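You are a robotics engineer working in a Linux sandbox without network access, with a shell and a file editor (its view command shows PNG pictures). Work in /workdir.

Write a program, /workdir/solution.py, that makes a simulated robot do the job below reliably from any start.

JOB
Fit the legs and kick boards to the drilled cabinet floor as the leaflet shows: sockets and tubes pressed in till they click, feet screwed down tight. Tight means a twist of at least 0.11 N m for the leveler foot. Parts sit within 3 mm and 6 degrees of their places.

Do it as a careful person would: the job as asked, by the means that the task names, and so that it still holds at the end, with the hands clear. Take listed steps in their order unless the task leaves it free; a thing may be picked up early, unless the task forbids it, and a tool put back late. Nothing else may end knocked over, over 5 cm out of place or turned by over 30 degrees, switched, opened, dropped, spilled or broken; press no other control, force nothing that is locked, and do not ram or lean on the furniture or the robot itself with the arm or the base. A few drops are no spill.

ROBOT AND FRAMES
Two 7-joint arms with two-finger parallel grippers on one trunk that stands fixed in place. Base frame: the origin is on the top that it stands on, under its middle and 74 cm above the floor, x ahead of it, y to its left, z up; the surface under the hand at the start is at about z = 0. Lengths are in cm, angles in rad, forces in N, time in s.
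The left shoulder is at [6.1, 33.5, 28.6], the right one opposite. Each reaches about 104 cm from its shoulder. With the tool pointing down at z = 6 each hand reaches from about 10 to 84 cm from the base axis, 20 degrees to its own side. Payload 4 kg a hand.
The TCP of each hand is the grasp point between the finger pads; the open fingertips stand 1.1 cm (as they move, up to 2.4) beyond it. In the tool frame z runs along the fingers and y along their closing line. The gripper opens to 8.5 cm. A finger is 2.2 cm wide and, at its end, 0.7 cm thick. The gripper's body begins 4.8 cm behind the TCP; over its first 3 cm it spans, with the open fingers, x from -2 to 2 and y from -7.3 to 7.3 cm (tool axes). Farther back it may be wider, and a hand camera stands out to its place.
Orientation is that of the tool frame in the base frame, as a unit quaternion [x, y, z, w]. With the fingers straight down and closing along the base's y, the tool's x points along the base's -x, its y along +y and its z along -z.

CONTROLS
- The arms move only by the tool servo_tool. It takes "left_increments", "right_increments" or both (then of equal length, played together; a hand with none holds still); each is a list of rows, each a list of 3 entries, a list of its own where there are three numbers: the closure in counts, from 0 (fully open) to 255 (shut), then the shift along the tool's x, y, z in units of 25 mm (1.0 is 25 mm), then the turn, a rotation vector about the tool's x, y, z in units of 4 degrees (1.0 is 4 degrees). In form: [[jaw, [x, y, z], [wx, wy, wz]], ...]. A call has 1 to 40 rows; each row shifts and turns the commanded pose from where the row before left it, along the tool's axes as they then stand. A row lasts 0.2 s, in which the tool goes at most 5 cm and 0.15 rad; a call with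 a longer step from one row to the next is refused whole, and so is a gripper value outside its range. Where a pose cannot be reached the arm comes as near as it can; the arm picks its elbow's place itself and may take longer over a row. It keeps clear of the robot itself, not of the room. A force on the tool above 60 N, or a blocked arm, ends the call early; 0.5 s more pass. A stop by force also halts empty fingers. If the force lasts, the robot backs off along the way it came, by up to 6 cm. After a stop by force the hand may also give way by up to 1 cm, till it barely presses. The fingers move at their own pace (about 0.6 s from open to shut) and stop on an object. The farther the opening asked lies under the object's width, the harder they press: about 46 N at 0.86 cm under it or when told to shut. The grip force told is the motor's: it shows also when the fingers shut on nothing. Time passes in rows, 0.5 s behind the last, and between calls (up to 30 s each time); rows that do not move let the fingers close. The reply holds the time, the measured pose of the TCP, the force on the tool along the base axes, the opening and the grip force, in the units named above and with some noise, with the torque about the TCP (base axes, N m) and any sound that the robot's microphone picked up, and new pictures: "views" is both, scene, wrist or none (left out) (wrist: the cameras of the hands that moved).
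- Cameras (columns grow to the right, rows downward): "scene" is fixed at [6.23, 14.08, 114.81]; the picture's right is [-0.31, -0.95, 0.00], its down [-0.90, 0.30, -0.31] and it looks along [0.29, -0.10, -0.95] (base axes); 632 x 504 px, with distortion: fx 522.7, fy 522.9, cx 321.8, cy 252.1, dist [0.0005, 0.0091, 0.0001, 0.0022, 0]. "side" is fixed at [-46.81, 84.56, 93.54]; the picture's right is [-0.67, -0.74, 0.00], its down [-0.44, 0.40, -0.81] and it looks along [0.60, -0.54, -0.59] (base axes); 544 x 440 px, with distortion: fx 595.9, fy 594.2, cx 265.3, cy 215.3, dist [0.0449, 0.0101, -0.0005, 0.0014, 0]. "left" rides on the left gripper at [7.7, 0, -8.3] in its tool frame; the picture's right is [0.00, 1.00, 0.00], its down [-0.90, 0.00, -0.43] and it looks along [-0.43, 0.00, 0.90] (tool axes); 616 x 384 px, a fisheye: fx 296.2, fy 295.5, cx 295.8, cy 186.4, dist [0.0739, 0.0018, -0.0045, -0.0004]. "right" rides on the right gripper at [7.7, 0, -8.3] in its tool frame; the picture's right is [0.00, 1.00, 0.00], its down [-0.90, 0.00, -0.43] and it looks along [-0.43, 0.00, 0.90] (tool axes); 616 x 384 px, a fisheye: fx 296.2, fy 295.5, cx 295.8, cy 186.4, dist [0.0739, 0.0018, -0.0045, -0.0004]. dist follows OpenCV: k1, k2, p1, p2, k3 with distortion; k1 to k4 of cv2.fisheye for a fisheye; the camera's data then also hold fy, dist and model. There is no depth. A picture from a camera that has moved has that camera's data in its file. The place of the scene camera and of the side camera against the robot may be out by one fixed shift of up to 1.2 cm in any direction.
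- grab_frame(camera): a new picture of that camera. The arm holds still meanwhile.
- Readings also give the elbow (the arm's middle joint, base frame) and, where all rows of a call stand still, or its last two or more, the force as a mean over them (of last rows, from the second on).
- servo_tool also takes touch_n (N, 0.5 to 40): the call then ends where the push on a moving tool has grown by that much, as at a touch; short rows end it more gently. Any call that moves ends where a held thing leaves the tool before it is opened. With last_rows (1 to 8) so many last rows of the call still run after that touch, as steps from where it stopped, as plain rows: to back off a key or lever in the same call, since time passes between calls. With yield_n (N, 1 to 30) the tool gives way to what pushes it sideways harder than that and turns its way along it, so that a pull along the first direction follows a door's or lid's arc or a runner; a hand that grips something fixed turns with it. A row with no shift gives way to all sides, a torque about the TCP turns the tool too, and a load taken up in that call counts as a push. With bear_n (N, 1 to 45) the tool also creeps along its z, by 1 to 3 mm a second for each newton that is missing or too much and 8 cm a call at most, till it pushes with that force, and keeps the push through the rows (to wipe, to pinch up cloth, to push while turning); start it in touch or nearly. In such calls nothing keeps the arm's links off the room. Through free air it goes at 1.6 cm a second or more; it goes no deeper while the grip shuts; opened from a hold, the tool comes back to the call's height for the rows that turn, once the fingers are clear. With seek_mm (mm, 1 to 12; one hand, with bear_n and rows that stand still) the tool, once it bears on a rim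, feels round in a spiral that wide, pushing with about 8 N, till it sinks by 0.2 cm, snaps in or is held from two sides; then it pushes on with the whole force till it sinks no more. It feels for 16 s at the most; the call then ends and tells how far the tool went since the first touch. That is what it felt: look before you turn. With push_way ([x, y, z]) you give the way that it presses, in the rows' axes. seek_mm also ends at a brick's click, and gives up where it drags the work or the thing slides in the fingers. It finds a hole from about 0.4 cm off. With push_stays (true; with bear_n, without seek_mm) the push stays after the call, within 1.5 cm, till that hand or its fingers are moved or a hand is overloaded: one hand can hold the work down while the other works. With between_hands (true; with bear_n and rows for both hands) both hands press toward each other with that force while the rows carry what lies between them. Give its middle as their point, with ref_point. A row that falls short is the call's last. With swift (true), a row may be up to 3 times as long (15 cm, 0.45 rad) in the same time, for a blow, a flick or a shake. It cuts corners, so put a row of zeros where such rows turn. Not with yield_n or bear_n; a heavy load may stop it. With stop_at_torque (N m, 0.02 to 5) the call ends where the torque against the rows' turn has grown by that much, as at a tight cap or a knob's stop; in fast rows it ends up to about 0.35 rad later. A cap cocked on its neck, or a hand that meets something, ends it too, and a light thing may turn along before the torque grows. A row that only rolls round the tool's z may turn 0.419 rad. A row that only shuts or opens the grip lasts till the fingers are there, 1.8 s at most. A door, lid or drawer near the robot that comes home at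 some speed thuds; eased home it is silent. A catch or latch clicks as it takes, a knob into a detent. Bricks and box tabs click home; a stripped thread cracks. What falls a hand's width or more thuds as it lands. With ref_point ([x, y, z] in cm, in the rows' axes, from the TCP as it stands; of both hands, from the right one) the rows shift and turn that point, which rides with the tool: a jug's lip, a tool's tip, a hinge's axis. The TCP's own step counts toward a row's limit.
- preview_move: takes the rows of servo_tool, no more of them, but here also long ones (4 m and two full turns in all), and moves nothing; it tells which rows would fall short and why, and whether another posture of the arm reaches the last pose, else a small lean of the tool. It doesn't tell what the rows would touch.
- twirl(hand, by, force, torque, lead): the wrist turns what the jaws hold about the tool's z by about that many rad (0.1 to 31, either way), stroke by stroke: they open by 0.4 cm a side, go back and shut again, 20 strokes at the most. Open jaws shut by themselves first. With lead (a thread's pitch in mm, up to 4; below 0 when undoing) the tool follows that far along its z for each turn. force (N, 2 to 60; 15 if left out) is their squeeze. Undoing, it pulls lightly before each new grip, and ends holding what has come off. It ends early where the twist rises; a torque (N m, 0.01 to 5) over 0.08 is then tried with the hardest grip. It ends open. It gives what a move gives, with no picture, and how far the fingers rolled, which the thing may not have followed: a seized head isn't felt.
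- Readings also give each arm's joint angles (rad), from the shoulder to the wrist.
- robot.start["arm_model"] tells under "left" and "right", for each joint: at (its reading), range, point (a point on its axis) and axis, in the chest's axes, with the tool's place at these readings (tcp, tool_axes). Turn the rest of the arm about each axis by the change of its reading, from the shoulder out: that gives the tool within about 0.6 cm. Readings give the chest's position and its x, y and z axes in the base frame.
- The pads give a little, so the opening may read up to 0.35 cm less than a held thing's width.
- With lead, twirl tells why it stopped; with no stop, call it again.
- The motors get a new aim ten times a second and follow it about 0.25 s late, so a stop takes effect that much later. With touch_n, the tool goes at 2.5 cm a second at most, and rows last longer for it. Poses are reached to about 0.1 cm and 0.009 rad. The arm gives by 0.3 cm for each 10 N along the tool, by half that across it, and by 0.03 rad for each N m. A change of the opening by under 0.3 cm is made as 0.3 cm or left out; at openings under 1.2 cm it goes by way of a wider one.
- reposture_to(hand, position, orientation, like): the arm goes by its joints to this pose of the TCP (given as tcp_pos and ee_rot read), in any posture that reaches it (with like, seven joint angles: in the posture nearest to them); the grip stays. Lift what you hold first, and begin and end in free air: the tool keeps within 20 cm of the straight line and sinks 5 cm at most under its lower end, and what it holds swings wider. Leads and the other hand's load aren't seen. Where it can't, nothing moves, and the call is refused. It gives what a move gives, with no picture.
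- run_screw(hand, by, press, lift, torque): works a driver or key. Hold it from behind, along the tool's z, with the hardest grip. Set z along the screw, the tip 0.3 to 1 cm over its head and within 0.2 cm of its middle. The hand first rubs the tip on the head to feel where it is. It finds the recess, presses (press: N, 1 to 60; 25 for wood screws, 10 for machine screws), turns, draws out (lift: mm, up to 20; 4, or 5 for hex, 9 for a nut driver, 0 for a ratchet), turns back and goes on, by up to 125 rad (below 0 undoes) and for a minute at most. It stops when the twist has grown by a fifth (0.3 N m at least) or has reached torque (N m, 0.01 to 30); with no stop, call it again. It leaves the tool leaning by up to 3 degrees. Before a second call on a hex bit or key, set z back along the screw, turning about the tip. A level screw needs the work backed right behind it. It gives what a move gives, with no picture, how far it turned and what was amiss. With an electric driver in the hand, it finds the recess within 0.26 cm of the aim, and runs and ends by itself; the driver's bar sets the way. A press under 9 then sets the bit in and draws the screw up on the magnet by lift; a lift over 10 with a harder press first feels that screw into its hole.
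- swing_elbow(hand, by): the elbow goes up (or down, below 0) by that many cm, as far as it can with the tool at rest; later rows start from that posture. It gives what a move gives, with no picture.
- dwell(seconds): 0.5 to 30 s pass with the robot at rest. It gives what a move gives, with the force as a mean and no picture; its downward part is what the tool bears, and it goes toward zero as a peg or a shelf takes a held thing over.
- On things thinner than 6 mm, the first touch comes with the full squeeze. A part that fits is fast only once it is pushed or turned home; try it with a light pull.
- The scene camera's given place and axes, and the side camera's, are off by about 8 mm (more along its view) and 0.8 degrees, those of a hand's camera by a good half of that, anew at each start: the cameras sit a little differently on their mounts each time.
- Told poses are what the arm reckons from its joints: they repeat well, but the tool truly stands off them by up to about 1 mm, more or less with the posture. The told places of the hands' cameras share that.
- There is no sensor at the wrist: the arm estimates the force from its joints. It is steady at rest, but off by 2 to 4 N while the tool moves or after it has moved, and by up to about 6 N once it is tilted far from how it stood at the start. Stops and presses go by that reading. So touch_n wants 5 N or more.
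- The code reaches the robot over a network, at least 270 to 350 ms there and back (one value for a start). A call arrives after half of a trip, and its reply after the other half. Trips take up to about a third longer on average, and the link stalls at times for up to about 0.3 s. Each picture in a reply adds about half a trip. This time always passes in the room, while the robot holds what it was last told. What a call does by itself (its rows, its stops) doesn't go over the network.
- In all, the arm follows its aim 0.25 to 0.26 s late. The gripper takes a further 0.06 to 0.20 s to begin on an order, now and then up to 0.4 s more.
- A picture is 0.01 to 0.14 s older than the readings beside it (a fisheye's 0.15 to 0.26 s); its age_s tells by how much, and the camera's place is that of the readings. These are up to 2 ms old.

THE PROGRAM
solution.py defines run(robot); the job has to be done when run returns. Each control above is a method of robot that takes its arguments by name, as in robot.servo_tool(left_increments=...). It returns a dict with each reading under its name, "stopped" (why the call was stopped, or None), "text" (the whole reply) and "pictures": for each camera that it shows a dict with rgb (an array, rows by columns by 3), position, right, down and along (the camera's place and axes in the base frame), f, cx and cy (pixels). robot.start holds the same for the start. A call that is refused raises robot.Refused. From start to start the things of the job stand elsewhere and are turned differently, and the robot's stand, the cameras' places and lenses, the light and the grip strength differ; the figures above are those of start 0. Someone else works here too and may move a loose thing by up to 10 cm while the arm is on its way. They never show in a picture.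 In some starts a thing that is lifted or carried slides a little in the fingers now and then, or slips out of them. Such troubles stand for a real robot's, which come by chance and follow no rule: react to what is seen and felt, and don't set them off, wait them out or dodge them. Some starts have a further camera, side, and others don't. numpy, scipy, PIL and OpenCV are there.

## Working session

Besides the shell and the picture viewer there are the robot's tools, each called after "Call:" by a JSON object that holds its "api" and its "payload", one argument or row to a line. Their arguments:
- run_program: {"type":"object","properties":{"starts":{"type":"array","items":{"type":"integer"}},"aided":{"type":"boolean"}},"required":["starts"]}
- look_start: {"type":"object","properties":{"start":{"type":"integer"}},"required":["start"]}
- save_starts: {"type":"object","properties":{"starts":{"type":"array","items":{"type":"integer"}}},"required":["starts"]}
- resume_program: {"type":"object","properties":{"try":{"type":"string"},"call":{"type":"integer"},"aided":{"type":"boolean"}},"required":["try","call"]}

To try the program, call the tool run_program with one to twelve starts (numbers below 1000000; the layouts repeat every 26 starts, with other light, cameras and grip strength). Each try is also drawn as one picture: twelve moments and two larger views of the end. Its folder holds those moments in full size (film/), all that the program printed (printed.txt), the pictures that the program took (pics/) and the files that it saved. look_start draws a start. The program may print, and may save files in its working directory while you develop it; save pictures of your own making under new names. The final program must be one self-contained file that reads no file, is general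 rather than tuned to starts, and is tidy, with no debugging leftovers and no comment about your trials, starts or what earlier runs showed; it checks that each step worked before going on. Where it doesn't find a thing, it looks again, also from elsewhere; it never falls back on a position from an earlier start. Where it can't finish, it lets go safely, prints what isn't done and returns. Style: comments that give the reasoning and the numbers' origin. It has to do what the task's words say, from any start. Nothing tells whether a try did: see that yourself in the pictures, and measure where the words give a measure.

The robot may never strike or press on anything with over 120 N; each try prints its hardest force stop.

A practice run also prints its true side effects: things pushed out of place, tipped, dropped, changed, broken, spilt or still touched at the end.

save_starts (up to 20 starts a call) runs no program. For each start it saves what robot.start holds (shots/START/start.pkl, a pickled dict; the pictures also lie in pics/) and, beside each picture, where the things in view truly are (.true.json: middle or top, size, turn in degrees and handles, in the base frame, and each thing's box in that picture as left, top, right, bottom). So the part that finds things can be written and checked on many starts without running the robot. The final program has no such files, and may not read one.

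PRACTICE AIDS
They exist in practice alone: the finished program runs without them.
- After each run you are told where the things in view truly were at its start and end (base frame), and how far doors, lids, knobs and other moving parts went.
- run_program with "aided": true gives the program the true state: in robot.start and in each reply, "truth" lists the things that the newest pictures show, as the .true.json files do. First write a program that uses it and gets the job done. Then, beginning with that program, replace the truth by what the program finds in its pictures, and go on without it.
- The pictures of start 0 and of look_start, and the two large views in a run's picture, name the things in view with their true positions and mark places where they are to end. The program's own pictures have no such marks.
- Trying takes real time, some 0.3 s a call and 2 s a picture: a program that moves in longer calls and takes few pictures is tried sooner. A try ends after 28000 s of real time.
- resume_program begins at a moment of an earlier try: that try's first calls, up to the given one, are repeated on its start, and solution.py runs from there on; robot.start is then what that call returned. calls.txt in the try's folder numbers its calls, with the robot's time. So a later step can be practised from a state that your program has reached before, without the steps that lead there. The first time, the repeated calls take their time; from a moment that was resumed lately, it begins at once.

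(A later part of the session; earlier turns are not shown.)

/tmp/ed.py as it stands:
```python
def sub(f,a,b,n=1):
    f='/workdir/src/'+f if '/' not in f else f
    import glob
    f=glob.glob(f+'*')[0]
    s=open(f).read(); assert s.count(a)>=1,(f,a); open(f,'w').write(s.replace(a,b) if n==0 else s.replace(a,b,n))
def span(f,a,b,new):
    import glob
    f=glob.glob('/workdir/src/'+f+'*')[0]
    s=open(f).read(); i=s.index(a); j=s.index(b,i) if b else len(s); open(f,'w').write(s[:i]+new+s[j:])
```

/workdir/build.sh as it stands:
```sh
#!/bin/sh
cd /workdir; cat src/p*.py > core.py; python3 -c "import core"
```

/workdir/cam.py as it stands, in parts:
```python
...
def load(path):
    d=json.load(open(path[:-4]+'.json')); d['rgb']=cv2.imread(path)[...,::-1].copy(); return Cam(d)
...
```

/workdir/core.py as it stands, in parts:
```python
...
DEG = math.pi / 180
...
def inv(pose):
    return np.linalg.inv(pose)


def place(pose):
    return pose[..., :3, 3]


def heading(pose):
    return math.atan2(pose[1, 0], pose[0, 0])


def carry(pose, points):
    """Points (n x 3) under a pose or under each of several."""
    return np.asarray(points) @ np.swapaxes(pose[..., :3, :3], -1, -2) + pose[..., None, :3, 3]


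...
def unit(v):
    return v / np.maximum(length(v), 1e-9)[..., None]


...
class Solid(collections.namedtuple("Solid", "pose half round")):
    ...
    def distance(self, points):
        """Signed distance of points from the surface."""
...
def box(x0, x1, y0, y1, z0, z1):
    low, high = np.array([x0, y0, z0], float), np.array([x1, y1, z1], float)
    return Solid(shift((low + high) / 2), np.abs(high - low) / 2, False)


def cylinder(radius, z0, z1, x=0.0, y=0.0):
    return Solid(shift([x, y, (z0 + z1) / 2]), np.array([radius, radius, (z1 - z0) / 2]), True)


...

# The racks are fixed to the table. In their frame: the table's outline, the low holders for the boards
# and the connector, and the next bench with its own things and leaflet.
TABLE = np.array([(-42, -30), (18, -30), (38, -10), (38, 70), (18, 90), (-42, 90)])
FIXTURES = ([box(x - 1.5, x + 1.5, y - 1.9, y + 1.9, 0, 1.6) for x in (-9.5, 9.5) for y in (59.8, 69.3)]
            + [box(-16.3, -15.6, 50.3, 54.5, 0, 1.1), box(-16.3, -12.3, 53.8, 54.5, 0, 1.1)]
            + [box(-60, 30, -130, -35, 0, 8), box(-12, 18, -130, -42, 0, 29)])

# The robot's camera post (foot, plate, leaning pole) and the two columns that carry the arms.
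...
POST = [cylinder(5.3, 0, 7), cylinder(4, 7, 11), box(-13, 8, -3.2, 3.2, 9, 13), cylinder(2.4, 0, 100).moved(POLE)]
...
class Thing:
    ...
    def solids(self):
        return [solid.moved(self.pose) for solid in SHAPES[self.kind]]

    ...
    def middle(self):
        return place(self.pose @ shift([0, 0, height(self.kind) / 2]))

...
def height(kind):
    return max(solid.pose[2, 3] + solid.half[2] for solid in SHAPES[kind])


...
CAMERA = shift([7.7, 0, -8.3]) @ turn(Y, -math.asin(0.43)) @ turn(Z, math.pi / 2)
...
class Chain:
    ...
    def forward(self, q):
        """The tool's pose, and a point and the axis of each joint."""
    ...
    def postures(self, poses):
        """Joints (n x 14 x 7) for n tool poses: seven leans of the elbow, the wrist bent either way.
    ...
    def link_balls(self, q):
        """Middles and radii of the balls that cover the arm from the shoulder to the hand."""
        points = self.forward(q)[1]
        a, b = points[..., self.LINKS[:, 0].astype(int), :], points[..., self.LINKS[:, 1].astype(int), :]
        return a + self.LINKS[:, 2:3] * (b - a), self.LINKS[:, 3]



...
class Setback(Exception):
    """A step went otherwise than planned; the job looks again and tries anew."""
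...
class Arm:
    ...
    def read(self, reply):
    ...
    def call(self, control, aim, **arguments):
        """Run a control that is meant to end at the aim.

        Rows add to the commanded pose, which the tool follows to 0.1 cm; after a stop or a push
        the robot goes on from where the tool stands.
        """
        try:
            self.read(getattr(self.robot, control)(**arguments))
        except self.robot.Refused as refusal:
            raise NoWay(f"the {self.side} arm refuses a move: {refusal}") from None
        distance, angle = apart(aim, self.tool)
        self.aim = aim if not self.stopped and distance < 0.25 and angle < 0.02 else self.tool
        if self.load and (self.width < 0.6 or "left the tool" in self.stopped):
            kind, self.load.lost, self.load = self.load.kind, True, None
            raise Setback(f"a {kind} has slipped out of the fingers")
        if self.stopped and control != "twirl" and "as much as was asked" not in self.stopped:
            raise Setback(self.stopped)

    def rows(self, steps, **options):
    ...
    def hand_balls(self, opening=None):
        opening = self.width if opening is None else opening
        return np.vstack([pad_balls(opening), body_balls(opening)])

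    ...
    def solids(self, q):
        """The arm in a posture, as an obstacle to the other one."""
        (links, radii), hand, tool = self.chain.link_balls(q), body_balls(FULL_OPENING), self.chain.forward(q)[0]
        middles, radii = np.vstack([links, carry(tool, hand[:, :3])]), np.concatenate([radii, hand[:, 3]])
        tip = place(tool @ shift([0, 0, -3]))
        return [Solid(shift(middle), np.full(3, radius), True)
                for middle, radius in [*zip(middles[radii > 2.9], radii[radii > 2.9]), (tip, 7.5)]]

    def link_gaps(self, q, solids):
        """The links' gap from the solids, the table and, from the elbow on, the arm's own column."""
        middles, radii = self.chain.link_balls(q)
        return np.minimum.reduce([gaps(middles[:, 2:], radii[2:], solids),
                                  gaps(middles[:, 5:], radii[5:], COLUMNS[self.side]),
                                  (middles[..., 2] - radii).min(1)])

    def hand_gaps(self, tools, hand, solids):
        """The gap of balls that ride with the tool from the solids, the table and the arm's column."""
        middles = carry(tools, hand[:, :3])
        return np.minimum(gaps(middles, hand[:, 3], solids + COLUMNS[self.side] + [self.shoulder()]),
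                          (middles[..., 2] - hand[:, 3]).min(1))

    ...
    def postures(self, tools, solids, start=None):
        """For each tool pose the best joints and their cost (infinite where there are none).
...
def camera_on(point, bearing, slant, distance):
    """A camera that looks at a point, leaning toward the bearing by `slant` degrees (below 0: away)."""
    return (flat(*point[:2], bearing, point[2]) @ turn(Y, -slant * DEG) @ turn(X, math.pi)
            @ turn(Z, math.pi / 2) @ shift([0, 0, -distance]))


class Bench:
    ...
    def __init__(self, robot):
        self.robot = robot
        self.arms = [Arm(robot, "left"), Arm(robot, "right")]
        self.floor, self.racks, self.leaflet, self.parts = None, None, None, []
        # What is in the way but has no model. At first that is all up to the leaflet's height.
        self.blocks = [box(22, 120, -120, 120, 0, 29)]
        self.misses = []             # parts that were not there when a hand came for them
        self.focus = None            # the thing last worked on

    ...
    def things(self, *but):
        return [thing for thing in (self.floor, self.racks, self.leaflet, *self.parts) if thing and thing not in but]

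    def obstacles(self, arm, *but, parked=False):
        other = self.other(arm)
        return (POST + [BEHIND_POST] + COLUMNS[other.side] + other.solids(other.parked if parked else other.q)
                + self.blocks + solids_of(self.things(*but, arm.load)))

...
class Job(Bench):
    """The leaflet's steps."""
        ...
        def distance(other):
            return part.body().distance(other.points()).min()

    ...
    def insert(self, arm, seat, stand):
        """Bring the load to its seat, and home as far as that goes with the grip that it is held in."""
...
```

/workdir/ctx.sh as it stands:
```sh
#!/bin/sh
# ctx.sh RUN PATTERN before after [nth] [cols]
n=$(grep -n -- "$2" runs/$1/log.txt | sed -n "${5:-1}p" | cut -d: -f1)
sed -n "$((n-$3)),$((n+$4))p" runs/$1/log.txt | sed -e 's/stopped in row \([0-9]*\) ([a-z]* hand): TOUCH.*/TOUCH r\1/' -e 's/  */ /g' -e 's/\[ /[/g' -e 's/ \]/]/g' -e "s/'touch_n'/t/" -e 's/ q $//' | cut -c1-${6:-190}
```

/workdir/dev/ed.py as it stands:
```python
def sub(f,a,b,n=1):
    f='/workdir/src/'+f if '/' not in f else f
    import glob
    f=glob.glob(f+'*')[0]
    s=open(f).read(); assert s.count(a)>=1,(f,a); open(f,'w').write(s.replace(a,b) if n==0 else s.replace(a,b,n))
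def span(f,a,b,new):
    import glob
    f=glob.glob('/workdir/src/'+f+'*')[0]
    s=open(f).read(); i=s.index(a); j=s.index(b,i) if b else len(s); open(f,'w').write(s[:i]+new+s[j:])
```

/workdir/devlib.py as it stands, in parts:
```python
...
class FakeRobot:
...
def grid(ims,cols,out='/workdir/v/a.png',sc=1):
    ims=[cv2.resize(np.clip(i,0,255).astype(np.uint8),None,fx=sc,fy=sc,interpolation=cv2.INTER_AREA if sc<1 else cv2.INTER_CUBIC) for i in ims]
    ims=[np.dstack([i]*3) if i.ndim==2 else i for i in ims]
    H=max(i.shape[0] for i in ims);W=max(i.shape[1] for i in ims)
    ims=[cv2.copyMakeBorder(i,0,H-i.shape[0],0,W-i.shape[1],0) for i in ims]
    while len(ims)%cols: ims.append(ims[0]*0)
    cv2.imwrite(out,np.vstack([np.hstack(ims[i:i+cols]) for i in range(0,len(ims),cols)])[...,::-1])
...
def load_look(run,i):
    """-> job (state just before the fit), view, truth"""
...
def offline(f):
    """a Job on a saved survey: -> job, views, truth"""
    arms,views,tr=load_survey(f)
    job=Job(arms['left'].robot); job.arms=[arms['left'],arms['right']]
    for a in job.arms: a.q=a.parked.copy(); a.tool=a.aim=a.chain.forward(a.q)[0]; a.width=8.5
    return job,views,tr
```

```bash
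cd /workdir && cat > /tmp/t8.py <<'EOF'
import sys; sys.path.insert(0,'/workdir')
from devlib import *
job,view,truth=load_look('019_start21',79)
a=job.arms[0]; print(a.q, place(a.tool))
_,pts,_=a.chain.forward(a.q); print(pts.round(1))
m,r=a.chain.link_balls(a.q)
for t in job.things(a.load):
    d=np.min([s.distance(m)-r for s in t.solids()],0)
    if d.min()<8: print(t.kind,t.middle(),d.min().round(1),d.argmin())
print([ (s.distance(m)-r).min().round(1) for s in POST])
EOF
python3 /tmp/t8.py
```

```text
[-1.22  1.64 -1.51  2.09  0.81  0.84 -2.09] [39.48 22.2  10.98]
[[ 6.  33.  15.8]
 [ 5.5 33.2 28.6]
 [12.1 53.2 27.2]
 [19.2 72.9 26.5]
 [32.7 57.  26.8]
 [39.5 48.9 26.6]
 [39.5 34.5 18.2]]
[np.float64(28.6), np.float64(27.5), np.float64(26.8), np.float64(25.3)]
```

View /workdir/runs/019_start21/film/10_947s.png

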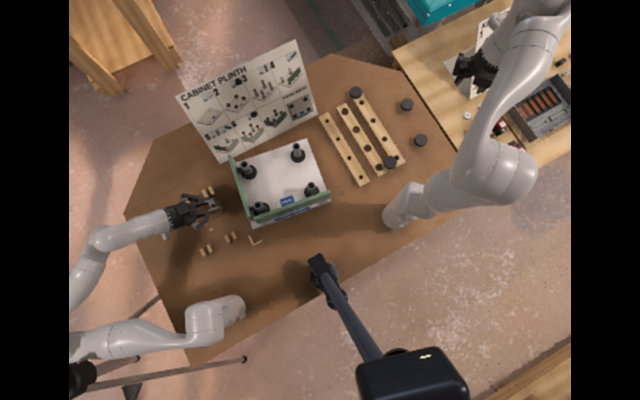

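```bash
cd /workdir && cat > /tmp/t9.py <<'EOF'
import pickle,glob,numpy as np
np.set_printoptions(precision=0,suppress=True)
for i in range(26):
    s=pickle.load(open(f'shots/{i}/start.pkl','rb'))
    print(i,{k:np.array(v['position']) for k,v in s['pictures'].items() if k in('side','scene')})
EOF
python3 /tmp/t9.py | tr -d "'" | sed -e 's/array//g' -e 's/  */ /g' | paste - - ; ls shots/21/pics
```

```text
0 {scene: ([ 6., 14., 115.]), side: ([-47., 85., 94.])}	1 {scene: ([ 17., 14., 128.]), side: ([-146., -231., 92.])}
2 {scene: ([ 3., 27., 111.]), side: ([-52., 76., 99.])}	3 {scene: ([-12., 13., 114.]), side: ([-12., -97., 104.])}
4 {scene: ([-10., -6., 113.]), side: ([127., 15., 111.])}	5 {scene: ([ 1., -5., 117.]), side: ([-32., 64., 85.])}
6 {scene: ([ 4., 13., 113.]), side: ([ 31., -73., 68.])}	7 {scene: ([ -9., 6., 116.]), side: ([ -8., -109., 106.])}
8 {scene: ([ 12., 5., 107.]), side: ([-54., 29., 105.])}	9 {scene: ([ -8., -13., 109.]), side: ([130., -14., 85.])}
10 {scene: ([ -4., -5., 120.]), side: ([ 80., -51., 94.])}	11 {scene: ([-17., -5., 146.]), side: ([ -8., -98., 64.])}
12 {scene: ([ -1., 10., 119.]), side: ([-34., 57., 90.])}	13 {scene: ([ 16., 2., 114.]), side: ([ 5., -89., 75.])}
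14 {scene: ([ 53., -38., 115.]), side: ([ -54., -101., 100.])}	15 {scene: ([ 1., 20., 118.]), side: ([ -74., -173., 136.])}
16 {scene: ([ 8., 32., 116.]), side: ([103., 20., 83.])}	17 {scene: ([ 54., 28., 117.]), side: ([-64., 119., 128.])}
18 {scene: ([-16., -0., 113.]), side: ([ 77., 124., 92.])}	19 {scene: ([ 33., 13., 119.]), side: ([-35., 67., 81.])}
20 {scene: ([ -2., -5., 122.]), side: ([ -33., -111., 90.])}	21 {scene: ([ 2., 2., 120.]), side: ([ -17., -125., 91.])}
22 {scene: ([ -9., 9., 110.]), side: ([ -63., -102., 117.])}	23 {scene: ([ -8., -14., 117.]), side: ([ 73., 54., 100.])}
24 {scene: ([ 2., 1., 115.]), side: ([ 93., -12., 83.])}	25 {scene: ([ 41., 5., 113.]), side: ([ -68., -153., 136.])}
000_left.json
000_left.png
000_left.true.json
000_right.json
000_right.png
000_right.true.json
000_scene.json
000_scene.png
000_scene.true.json
000_side.json
000_side.png
000_side.true.json
```

```bash
cd /workdir && cat > /tmp/t10.py <<'EOF'
import sys; sys.path.insert(0,'/workdir')
from devlib import *
ims=[cv2.imread(f'shots/21/pics/000_{c}.png')[...,::-1] for c in ('scene','side')]
ims+=[cv2.imread(f'runs/019_start21/film/{f}')[...,::-1] for f in ('00_0s.png','09_850s.png')]
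grid(ims,2)
EOF
python3 /tmp/t10.py
```

```text
(no output)
```

View /workdir/v/a.png

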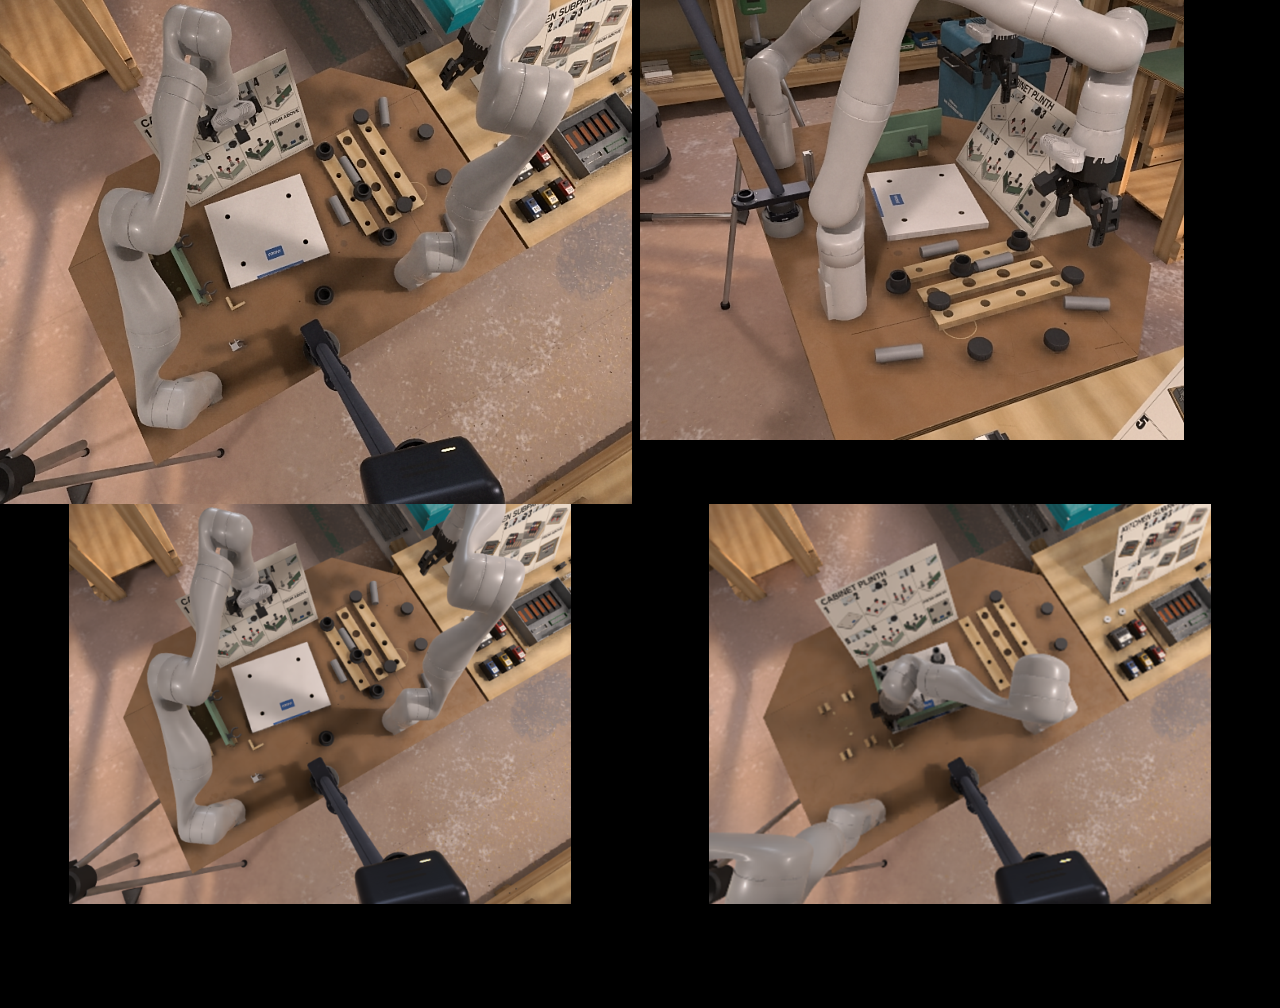

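```bash
cd /workdir && cat > /tmp/t11.py <<'EOF'
import sys; sys.path.insert(0,'/workdir')
from devlib import *
s=pickle.load(open('shots/21/start.pkl','rb')); p=s['pictures']['scene']
def ray(u,v,z):
    d=np.array(p['along'])+(u-p['cx'])/p['f']*np.array(p['right'])+(v-p['cy'])/p['f']*np.array(p['down']); o=np.array(p['position'])
    return o+d*(z-o[2])/d[2]
print(ray(220,452,-74),ray(87,452,-74),[ray(15,470,z) for z in (-20,0,20,30,40)])
# top views (z=0) of all layouts from the scene camera
ims=[]
for i in range(26):
    s=pickle.load(open(f'shots/{i}/start.pkl','rb')); ims.append(s['pictures']['scene']['rgb'])
ims=[cv2.resize(i,(316,252),interpolation=cv2.INTER_AREA) for i in ims]
grid(ims[:25],5)
EOF
python3 /tmp/t11.py
```

```text
[-16.09  61.84 -74.  ] [ 11.89 111.71 -74.  ] [array([ 15.2 , 102.37, -20.  ]), array([13.32, 87.98,  0.  ]), array([11.43, 73.6 , 20.  ]), array([10.49, 66.41, 30.  ]), array([ 9.55, 59.21, 40.  ])]
```

View /workdir/v/a.png

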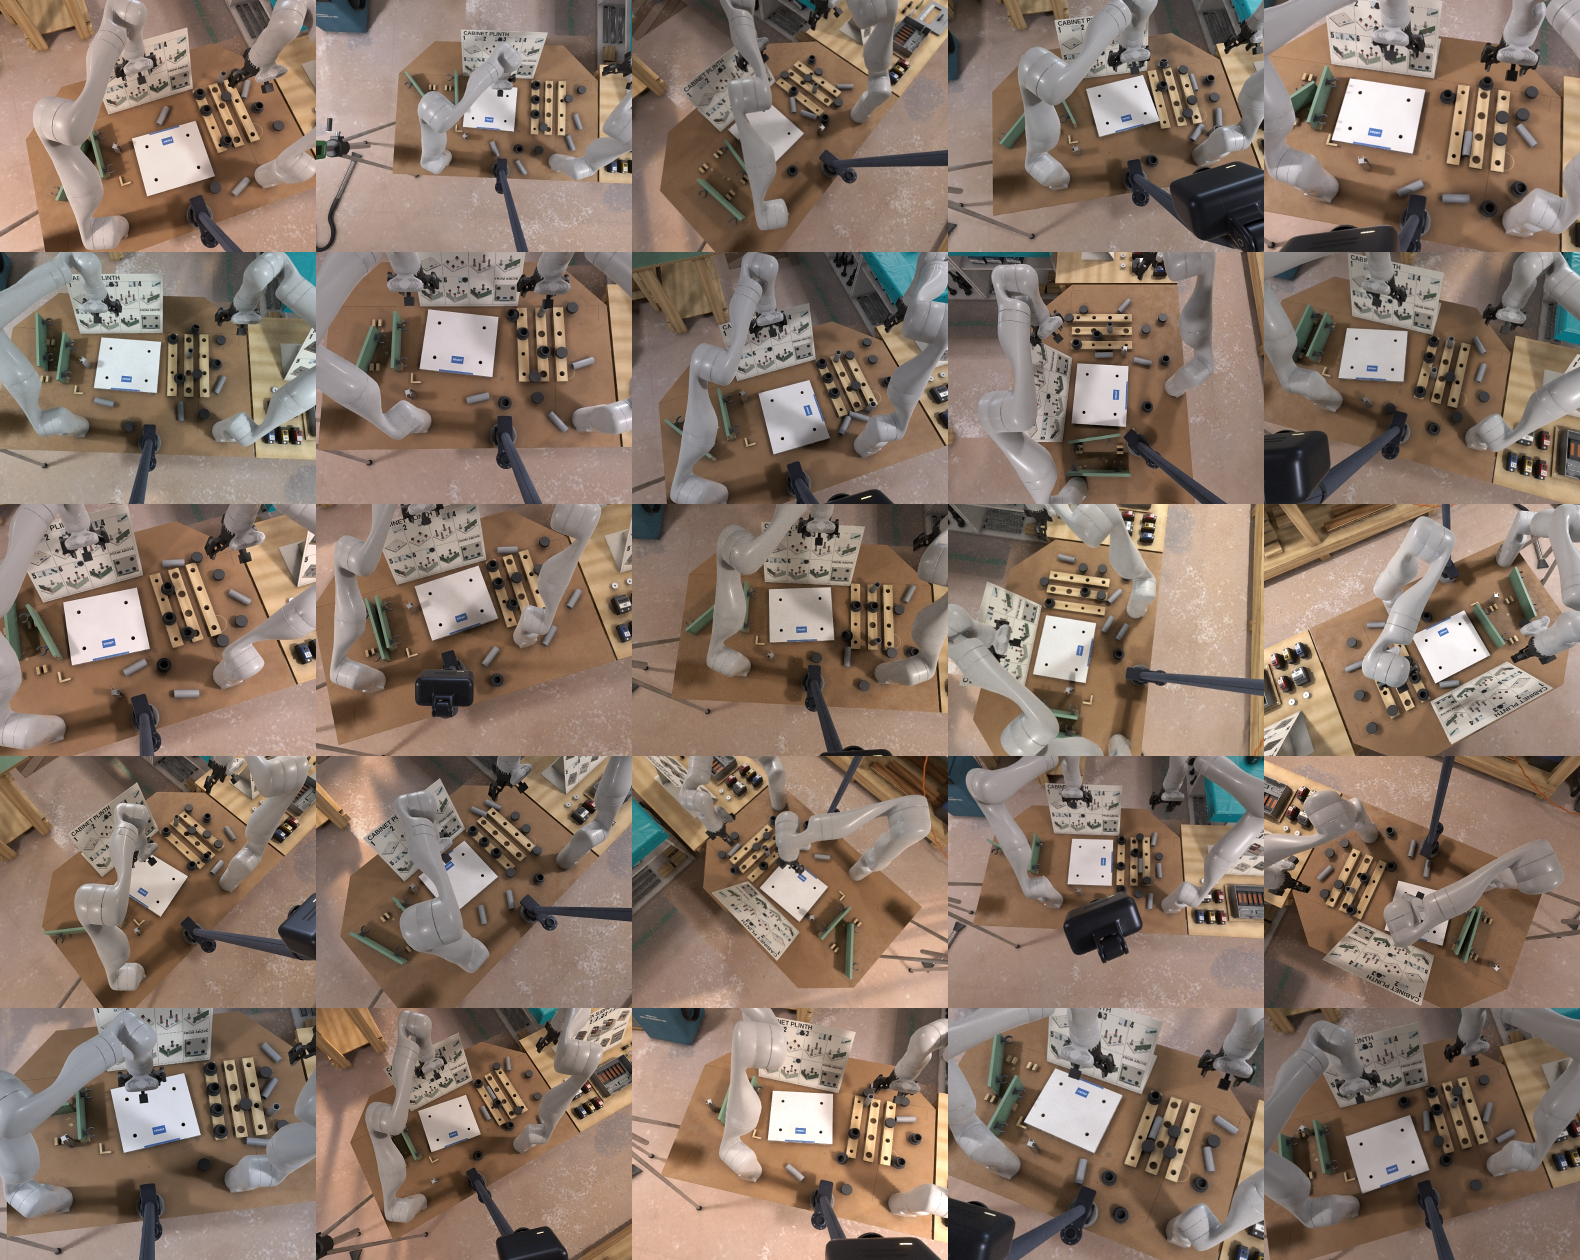

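```bash
cd /workdir && cat > /tmp/t12.py <<'EOF'
import sys; sys.path.insert(0,'/workdir')
from devlib import *
import os
ims=[]
for i,c in ((1,'scene'),(1,'side'),(15,'side'),(25,'side'),(22,'side'),(9,'side')):
    s=pickle.load(open(f'shots/{i}/start.pkl','rb')); ims.append(s['pictures'][c]['rgb'])
    job=pickle.load(open(f'v/job{i}.pkl','rb')); job=job[0] if isinstance(job,tuple) else job
    print(i,place(job.racks.pose),heading(job.racks.pose)/DEG)
grid(ims,3)
job=pickle.load(open(f'v/job21.pkl','rb')); job=job[0] if isinstance(job,tuple) else job
print(carry(inv(job.racks.pose),[[19.2,72.9,26.5],[-16.1,61.8,-74],[11.9,111.7,-74],[11.4,73.6,20]]))
EOF
python3 /tmp/t12.py
```

```text
1 [ 37.37 -27.48  -0.  ] 0.10223258624292357
1 [ 37.37 -27.48  -0.  ] 0.10223258624292357
15 [ 37.52 -37.49   0.  ] 0.009210235578754208Traceback (most recent call last):
  File "/tmp/t12.py", line 7, in <module>
    job=pickle.load(open(f'v/job{i}.pkl','rb')); job=job[0] if isinstance(job,tuple) else job
                    ~~~~^^^^^^^^^^^^^^^^^^^^^^
FileNotFoundError: [Errno 2] No such file or directory: 'v/job25.pkl'
```

View /workdir/v/a.png

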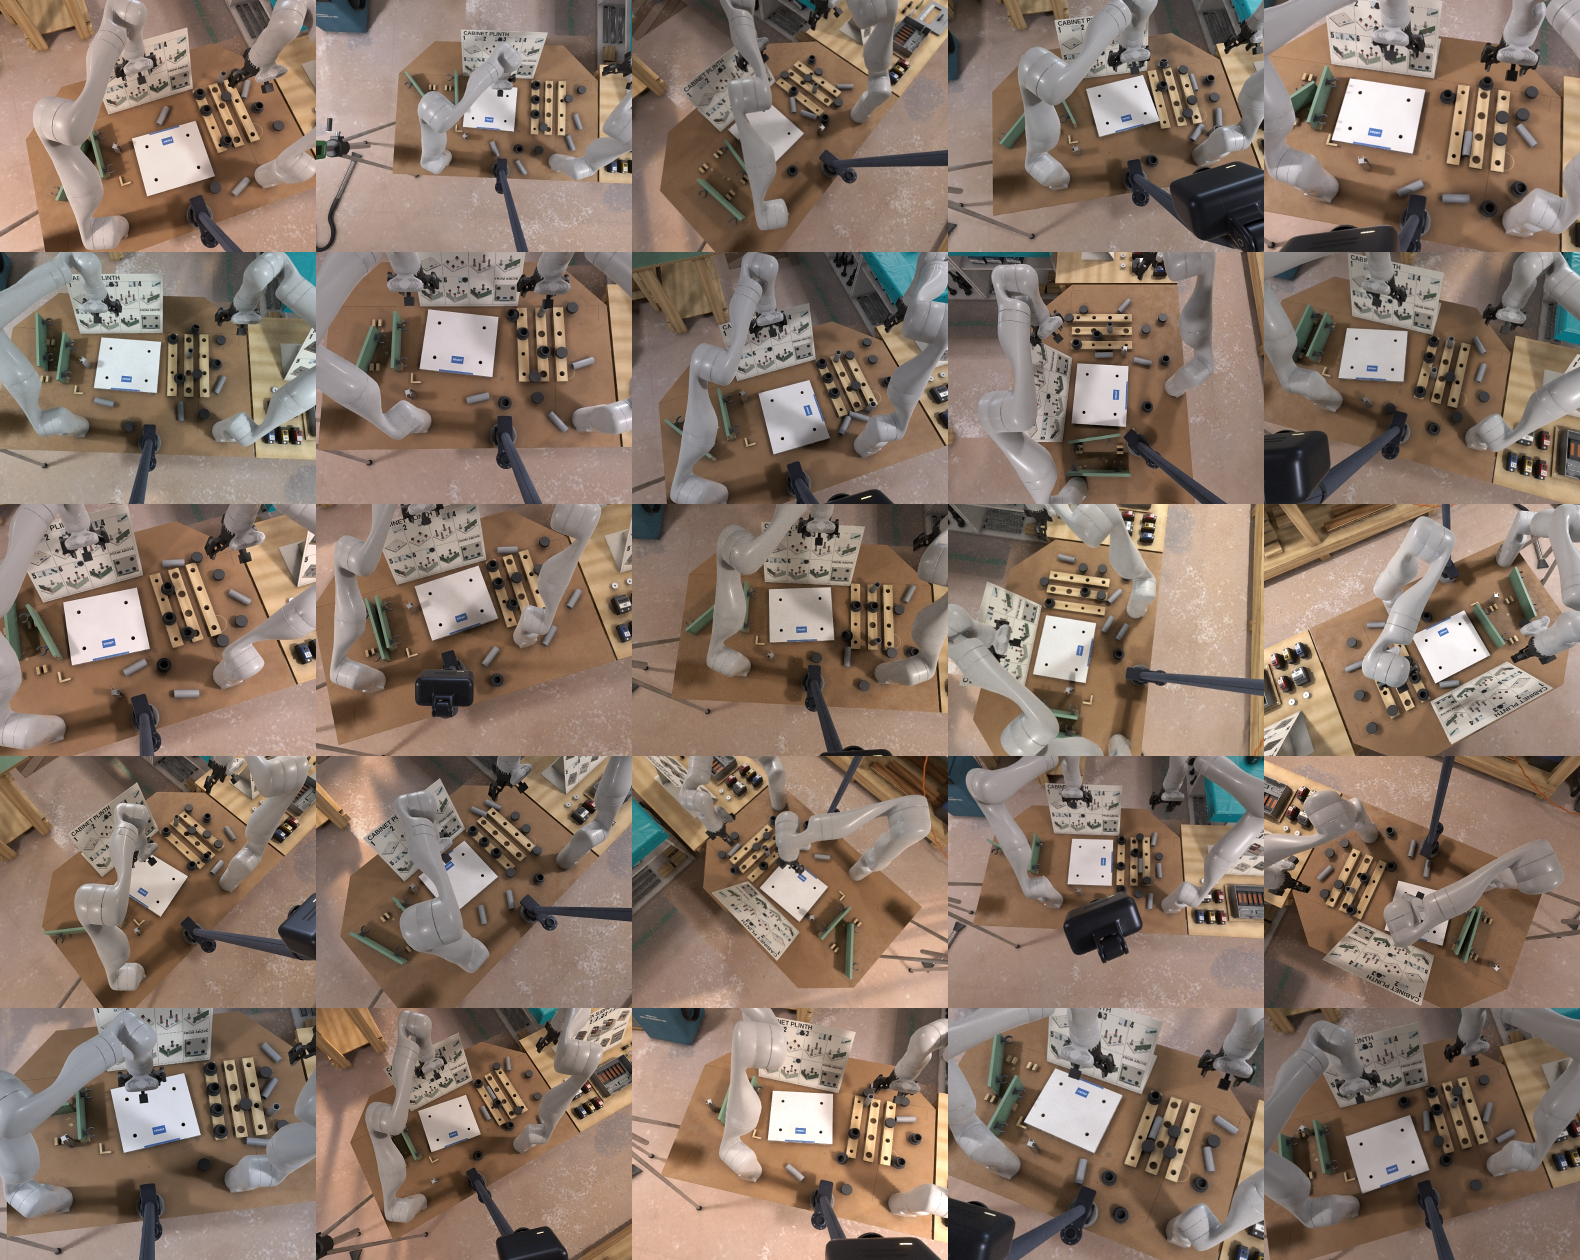

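```bash
cd /workdir && ls v/job*.pkl | tr '\n' ' '; cat > /tmp/t12.py <<'EOF'
import sys; sys.path.insert(0,'/workdir')
from devlib import *
import os
def racks(i):
    f=[f for f in glob.glob('v/job*.pkl') if int(f[5:-4])%26==i][0]
    job=pickle.load(open(f,'rb')); job=job[0] if isinstance(job,tuple) else job
    return job.racks.pose
ims=[]
for i,c in ((1,'scene'),(1,'side'),(15,'side'),(25,'side')):
    s=pickle.load(open(f'shots/{i}/start.pkl','rb')); ims.append(s['pictures'][c]['rgb'])
grid(ims,2)
print(carry(inv(racks(21)),[[19.2,72.9,26.5],[-16.1,61.8,-74],[11.9,111.7,-74],[11.4,73.6,20]]))
for i in range(26): print(i,place(racks(i))[:2].round(),round(heading(racks(i))/DEG),end='; ')
EOF
python3 /tmp/t12.py
```

```text
v/job0.pkl v/job1.pkl v/job10.pkl v/job11.pkl v/job12.pkl v/job13.pkl v/job14.pkl v/job15.pkl v/job16.pkl v/job17.pkl v/job18.pkl v/job19.pkl v/job2.pkl v/job20.pkl v/job21.pkl v/job22.pkl v/job23.pkl v/job24.pkl v/job3.pkl v/job4.pkl v/job5.pkl v/job6.pkl v/job7.pkl v/job8.pkl v/job9.pkl [[-18.55 110.36  26.5 ]
 [-53.82  99.16 -74.  ]
 [-25.96 149.14 -74.  ]
 [-26.35 111.04  20.  ]]
0 [ 37. -28.] 0; 1 [ 37. -27.] 0; 2 [ 38. -28.] 0; 3 [ 37. -28.] 0; 4 [ 37. -17.] 0; 5 [ 37. -18.] 0; 6 [ 37. -18.] 0; 7 [ 37. -37.] 0; 8 [ 53. -28.] 45; 9 [ 33. -13.] 0; 10 [ 38. -27.] 0; 11 [ 28. -38.] 0; 12 [ 32. -27.] 0; 13 [ 37. -37.] 0; 14 [ 37. -48.] 0; 15 [ 38. -37.] 0; 16 [ 38. -18.] 0; 17 [ 37. -17.] 0; 18 [ 32. -13.] 0; 19 [ 32. -27.] 0; 20 [ 37. -37.] 0; 21 [ 37. -38.] 0; 22 [ 38. -18.] 0; 23 [ 37. -17.] 0; 24 [ 32. -22.] 0; Traceback (most recent call last):
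  File "/tmp/t12.py", line 13, in <module>
    for i in range(26): print(i,place(racks(i))[:2].round(),round(heading(racks(i))/DEG),end='; ')
                                      ~~~~~^^^
  File "/tmp/t12.py", line 5, in racks
    f=[f for f in glob.glob('v/job*.pkl') if int(f[5:-4])%26==i][0]
      ~~~~~~~~~~~~~~~~~~~~~~~~~~~~~~~~~~~~~~~~~~~~~~~~~~~~~~~~~~^^^
IndexError: list index out of range
```

View /workdir/v/a.png

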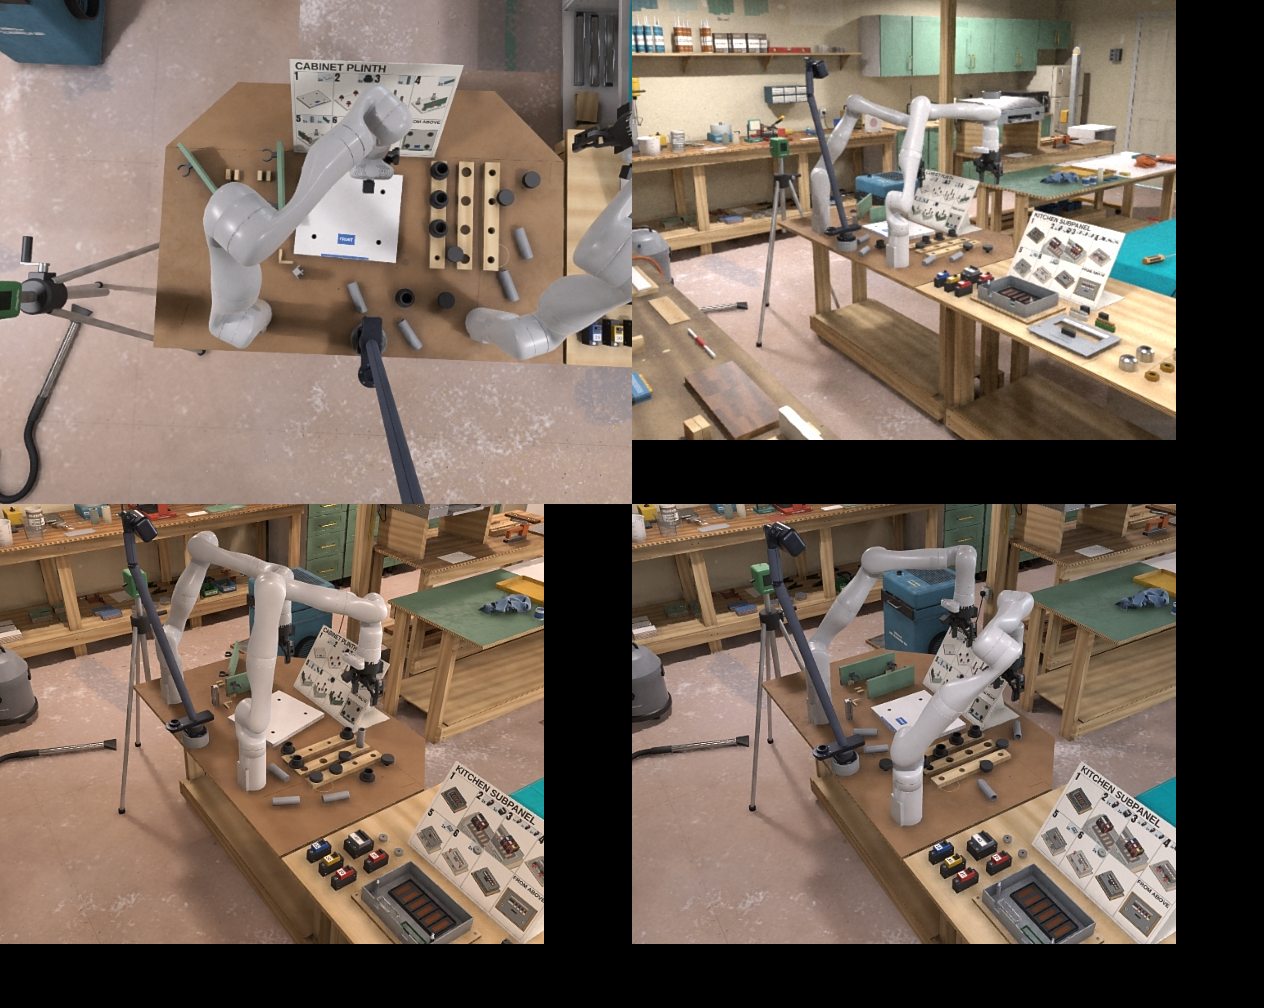

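```bash
cd /workdir && cat > /tmp/t13.py <<'EOF'
import sys; sys.path.insert(0,'/workdir')
from devlib import *
def racks(i):
    job=pickle.load(open(f'v/job{i}.pkl','rb')); job=job[0] if isinstance(job,tuple) else job
    return job.racks.pose
def ray(i,c,u,v):
    p=pickle.load(open(f'shots/{i}/start.pkl','rb'))['pictures'][c]
    d=np.array(p['along'])+(u-p['cx'])/p['f']*np.array(p['right'])+(v-p['cy'])/p['f']*np.array(p['down'])
    R=inv(racks(i)); return carry(R,[p['position']])[0],unit(R[:3,:3]@d)
def tri(*rs):
    A=sum(np.eye(3)-np.outer(d,d) for o,d in rs); b=sum((np.eye(3)-np.outer(d,d))@o for o,d in rs); return np.linalg.solve(A,b)
print('hub',tri(ray(1,'scene',42,292),ray(1,'side',152,178),ray(15,'side',141,619-504)))
print('laser',tri(ray(1,'scene',3,300),ray(1,'side',148,147),ray(15,'side',135,580-504)))
o,d=ray(1,'scene',27,248); print('crank',o+d*(25-o[2])/d[2])
o,d=ray(1,'scene',203,352); print('foot',o+d*(-74-o[2])/d[2])
o,d=ray(1,'scene',100,286); print('foot',o+d*(-74-o[2])/d[2])
EOF
python3 /tmp/t13.py
```

```text
hub [-26.42 109.45  20.27]
laser [-28.14 106.2   39.4 ]
crank [-17.01 112.15  25.  ]
foot [-57.96  94.48 -74.  ]
foot [-29.78 144.66 -74.  ]
```

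```bash
cd /workdir && ./ctx.sh 019_start11 "REFUSED" 5 16 1 200; ./ctx.sh 019_start12 "REFUSED" 3 9 1 200;  ./ctx.sh 019_start23 "REFUSED" 3 7 1 200
```

```text
 #200 494s L servo1 at [3.28 -18.08 3.34] off [0.01 0.06 0.04] F [-1.5 1.8 1.7] w 2.76
 #201 495s L servo4 at [3.36 -18.05 10.37] off [-0.07 0.03 0.01] F [0.3 0.9 -0.6] w 2.76
 > set_down left tube 
 #202 497s L repos at [4.61 -16.82 10.11] off [0.02 0.03 0.01] F [-0.7 -1.7 0.1] w 2.76 q [1.4 0.9 0. 1.2 2.7 -1.4 -0.2] 
 #203 499s L repos at [27.35 -26.09 28.14] off [-0.05 0.02 -0.] F [-0.7 0.2 0.6] w 2.76 q [1.2 0.5 0.4 1.5 2.2 -0.9 0.2] 
 REFUSED reposture_to it found no way there; nothing moved
 !! SETBACK the left arm refuses a move: it found no way there; nothing moved
 REFUSED reposture_to it found no way there; nothing moved
 !! SETBACK the left arm refuses a move: it found no way there; nothing moved
 #204 502s L repos at [28.99 -36.04 26.24] off [-0. 0.03 0.02] F [-0.8 -0.3 0.4] w 2.76 q [1.3 0.6 0.3 1.5 1.9 -0.4 0.3] 
 REFUSED reposture_to it found no way there; nothing moved
 !! SETBACK the left arm refuses a move: it found no way there; nothing moved
 #205 506s L repos at [32.09 -35.18 19.17] off [0.04 0.03 0.12] F [-1. 0.2 2.1] w 2.76 q [1.5 0.7 0.2 1.6 1.6 0.3 0.4] 
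 #206 508s L repos at [32.28 -31.88 16.84] off [0.04 0.01 0.03] F [1.2 -2.2 2.] w 2.76 q [1.5 0.8 0.2 1.6 1.4 0.5 0.4] 
 #207 511s L repos at [26.72 -9.66 12.39] off [0.08 0.03 0.08] F [-0.4 -1.1 -0.1] w 2.76 q [1.7 0.9 -0. 1.7 1. 1.3 0.5] 
 #208 look 44 left
 load tube [28.59 -9.19 10.2] tilt 0.5 sc 0.79 ERR [-0.11 0.01 0.] ttilt 1 change [0.14 -0.04 0.02] [-0.1 0.1 0.3]
 #209 514s L servo6 {t: 12} at [26.89 -9.62 9.6] off [-0. 0.06 0.03] F [-1.7 -2.2 1.4] w 2.76
 #210 517s L servo11 {t: 6} at [26.87 -9.63 8.59] off [0.02 0.07 -0.46] F [-0.7 -1.8 2.2] w 2.76 q TOUCH r11
 #211 518s L servo1 at [26.87 -9.63 8.58] off [0. 0. 0.01] F [-0.6 -1.9 1.6] w 4.24
 #212 519s L servo4 at [26.85 -9.5 15.58] off [0.01 -0.09 0.01] F [-1.7 -3. 0.5] w 4.24
== checkpoint 212 tube t 519.4 cpu 40
 #101 279s L servo1 at [16.23 -45.2 4.62] off [0.01 -0.05 0.02] F [0.8 -0.2 1.7] w 3.77
 #102 280s L servo4 at [16.26 -45.24 11.7] off [-0.02 -0.01 -0.06] F [-0.1 0.9 0.1] w 3.77
 > insert left 
 REFUSED reposture_to it found no way there; nothing moved
 !! SETBACK the left arm refuses a move: it found no way there; nothing moved
 #103 284s L repos at [29.32 -34.46 11.23] off [-0.01 0.03 0.02] F [0.2 -0.8 -0.8] w 3.77 q [1.2 1.1 -0.1 0.8 0.1 1.2 -1.8] 
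 #104 287s L repos at [41.09 -22.65 13.99] off [-0.09 -0.01 0.04] F [0.4 1.8 0.1] w 3.77 q [1.1 1. -0.2 0.9 0.5 1.3 -1.1] 
 #105 290s L repos at [25.36 -3.9 8.52] off [-0.01 -0.01 -0.06] F [1. -1.3 -1.3] w 3.77 q [0.9 0.7 -0. 1.6 -0.2 1.1 -0.4] 
 #106 look 24 left
 floor True floor [31.59 6.41 0.91] tilt 0.0 sc 0.77 ERR [-0.01 -0.09 0.01] ttilt 0 dyaw 0.1 change [0.04 -0.01 -0.03] [-0.04 -0.03 0.]
 load socket [24.83 -3.71 6.] tilt 0.4 sc 0.62 ERR [0.03 -0.01 0.1] ttilt 1 change [-0.01 0.05 0.02] [-0. -0. -0.]
 #107 293s L servo4 {t: 12} at [25.46 -3.91 6.91] off [0.01 0.01 0.02] F [0.5 -0.5 -1.5] w 3.77
 #108 296s L servo10 {t: 6} at [25.4 -3.91 5.48] off [0.07 0.01 -0.05] F [1.3 -0.2 -0.9] w 3.77
 #195 479s R servo1 at [49.73 -36.36 2.9] off [0.04 -0.01 -0.05] F [-1.5 0.1 -1.6] w 2.79
 #196 481s R servo4 at [49.72 -36.37 9.95] off [0.05 -0. -0.1] F [-0.4 1.1 -3.9] w 2.79
 > set_down right tube 
 REFUSED reposture_to it found no way there; nothing moved
 !! SETBACK the right arm refuses a move: it found no way there; nothing moved
 #197 487s R repos at [61.98 -27.01 8.35] off [0.01 -0.03 0.04] F [-1.6 0.5 -3.9] w 2.79 q [-0.3 0.9 0. 1.5 -0.9 1.1 0.7] 
 #198 492s R repos at [68.82 -15.74 7.25] off [0.01 0.04 0.] F [-0.8 -1.3 -3.5] w 2.79 q [-0.2 1.2 -0.1 1.1 -1. 1.3 2.2] 
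 #199 494s R repos at [66. -25.41 6.62] off [-0. -0.07 0.04] F [-0.6 0.2 -2.7] w 2.79 q [-0.3 1.2 -0. 1.1 -1. 1.4 2.3] 
 #200 look 42 right
 load tube [66.05 -23.9 8.59] tilt 1.0 sc 0.62 ERR [0.05 0. -0.01] ttilt 0 change [0.05 0.05 -0.02] [-0. 0.5 0.1]
 #201 498s R servo7 {t: 12} at [65.92 -25.6 3.62] off [0.03 0.05 -0.01] F [-1.3 1. -4.6] w 2.79
```

```bash
cd /workdir && cp -r src src_019
cat > /tmp/e.py <<'EOF'
exec(open('/workdir/dev/ed.py').read())
sub('p1','''# The racks are fixed to the table. In their frame: the table's outline, the low holders for the boards
# and the connector, and the next bench with its own things and leaflet.''','''# The racks are fixed to the table. In their frame: the table's outline, the low holders for the boards
# and the connector, the next bench with its own things and leaflet, and a tripod with its crank.''')
sub('p1','''box(-12, 18, -130, -42, 0, 29)])''','''box(-12, 18, -130, -42, 0, 29)]
            + [cylinder(7, 0, 48, -27, 108), box(-22, -13, 108, 116, 17, 30)])''')
sub('p6','''        # What is in the way but has no model. At first that is all up to the leaflet's height.
        self.blocks = [box(22, 120, -120, 120, 0, 29)]''','''        # What is in the way but has no model. Till the table's place is known, that is all ahead up to
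        # the leaflet's height, and all to the left up to the tripod's.
        self.blocks = [box(22, 120, -120, 120, 0, 29), box(-60, 18, 56, 120, 0, 48)]''')
sub('p4','''        if self.load and (self.width < 0.6 or "left the tool" in self.stopped):
            kind, self.load.lost, self.load = self.load.kind, True, None
            raise Setback(f"a {kind} has slipped out of the fingers")
''','''        if self.load and (self.width < 0.6 or "left the tool" in self.stopped):
            kind, self.load.lost, self.load = self.load.kind, True, None
            raise Setback(f"a {kind} has slipped out of the fingers")
        if "left the tool" in self.stopped:      # the robot also says so of what the fingertips have pressed
            self.stopped = ""
''')
EOF
python3 /tmp/e.py; ./build.sh; cat > /tmp/t14.py <<'EOF'
import sys; sys.path.insert(0,'/workdir')
from devlib import *
for s in (25,-25): print(s,(camera_on(np.zeros(3),0,s,24)@inv(CAMERA))[:3,2:].T)
job,views,tr=offline(0)
for arm in job.arms:
    side=1 if arm.side=='left' else -1
    for x, y, bearing in ((27, 54, 150), (38, 42, 10), (42, 12, -30), (16, 12, -110)):
        cams=[camera_on([x,side*y,45], side * (bearing + more) * DEG, slant, 0) for slant in (0, 10) for more in (0, -20, 20)]
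        tools=np.array(cams)@inv(CAMERA); solids=job.obstacles(arm,parked=True)
        q,cost=arm.postures(tools,solids); print(arm.side,x,y,cost,arm.hand_gaps(tools,arm.hand_balls(),solids))
    print(arm.link_gaps(arm.parked[None],solids),arm.hand_gaps(arm.chain.forward(arm.parked[None])[0],arm.hand_balls(),solids),place(arm.chain.forward(arm.parked)[0]))
import dev
for i in range(26):
    r=FakeRobot(i); j=Job(r); a=j.arms[0]; s=[j.blocks[1]]
    g=min(a.link_gaps(a.q[None],s)[0],a.hand_gaps(a.tool[None],a.hand_balls(),s)[0])
    if g<3: print(i,g)
EOF
python3 /tmp/t14.py; rm -f log.txt
```

```text
25 [[ 0.77 -0.   -0.64]
 [-8.64  0.   10.53]]
-25 [[ 0.01 -0.   -1.  ]
 [ 2.51  0.   13.39]]
left 27 54 [0.46 0.42 0.7  0.57 0.44 0.94] [3. 3. 3. 3. 3. 3.]
left 38 42 [0.26 0.21 0.34 0.68 0.41 0.65] [3. 3. 3. 3. 3. 3.]
left 42 12 [0.49 0.41 0.58 0.55 0.46 0.6 ] [3. 3. 3. 3. 3. 3.]
left 16 12 [0.49 0.51 0.67 0.62 0.46 0.88] [3. 3. 3. 3. 3. 3.]
[3.] [-0.05] [24.63 56.28 43.42]
right 27 54 [0.46 0.42 0.7  0.57 0.44 0.94] [3. 3. 3. 3. 3. 3.]
right 38 42 [0.26 0.21 0.34 0.68 0.41 0.65] [3. 3. 3. 3. 3. 3.]
right 42 12 [0.49 0.41 0.59 0.55 0.46 0.6 ] [3. 3. 3. 3. 3. 3.]
right 16 12 [0.49 0.51 0.67 0.62 0.46 0.88] [3. 3. 3. 3. 3. 3.]
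[3.] [3.] [ 24.64 -56.29  43.42]
```

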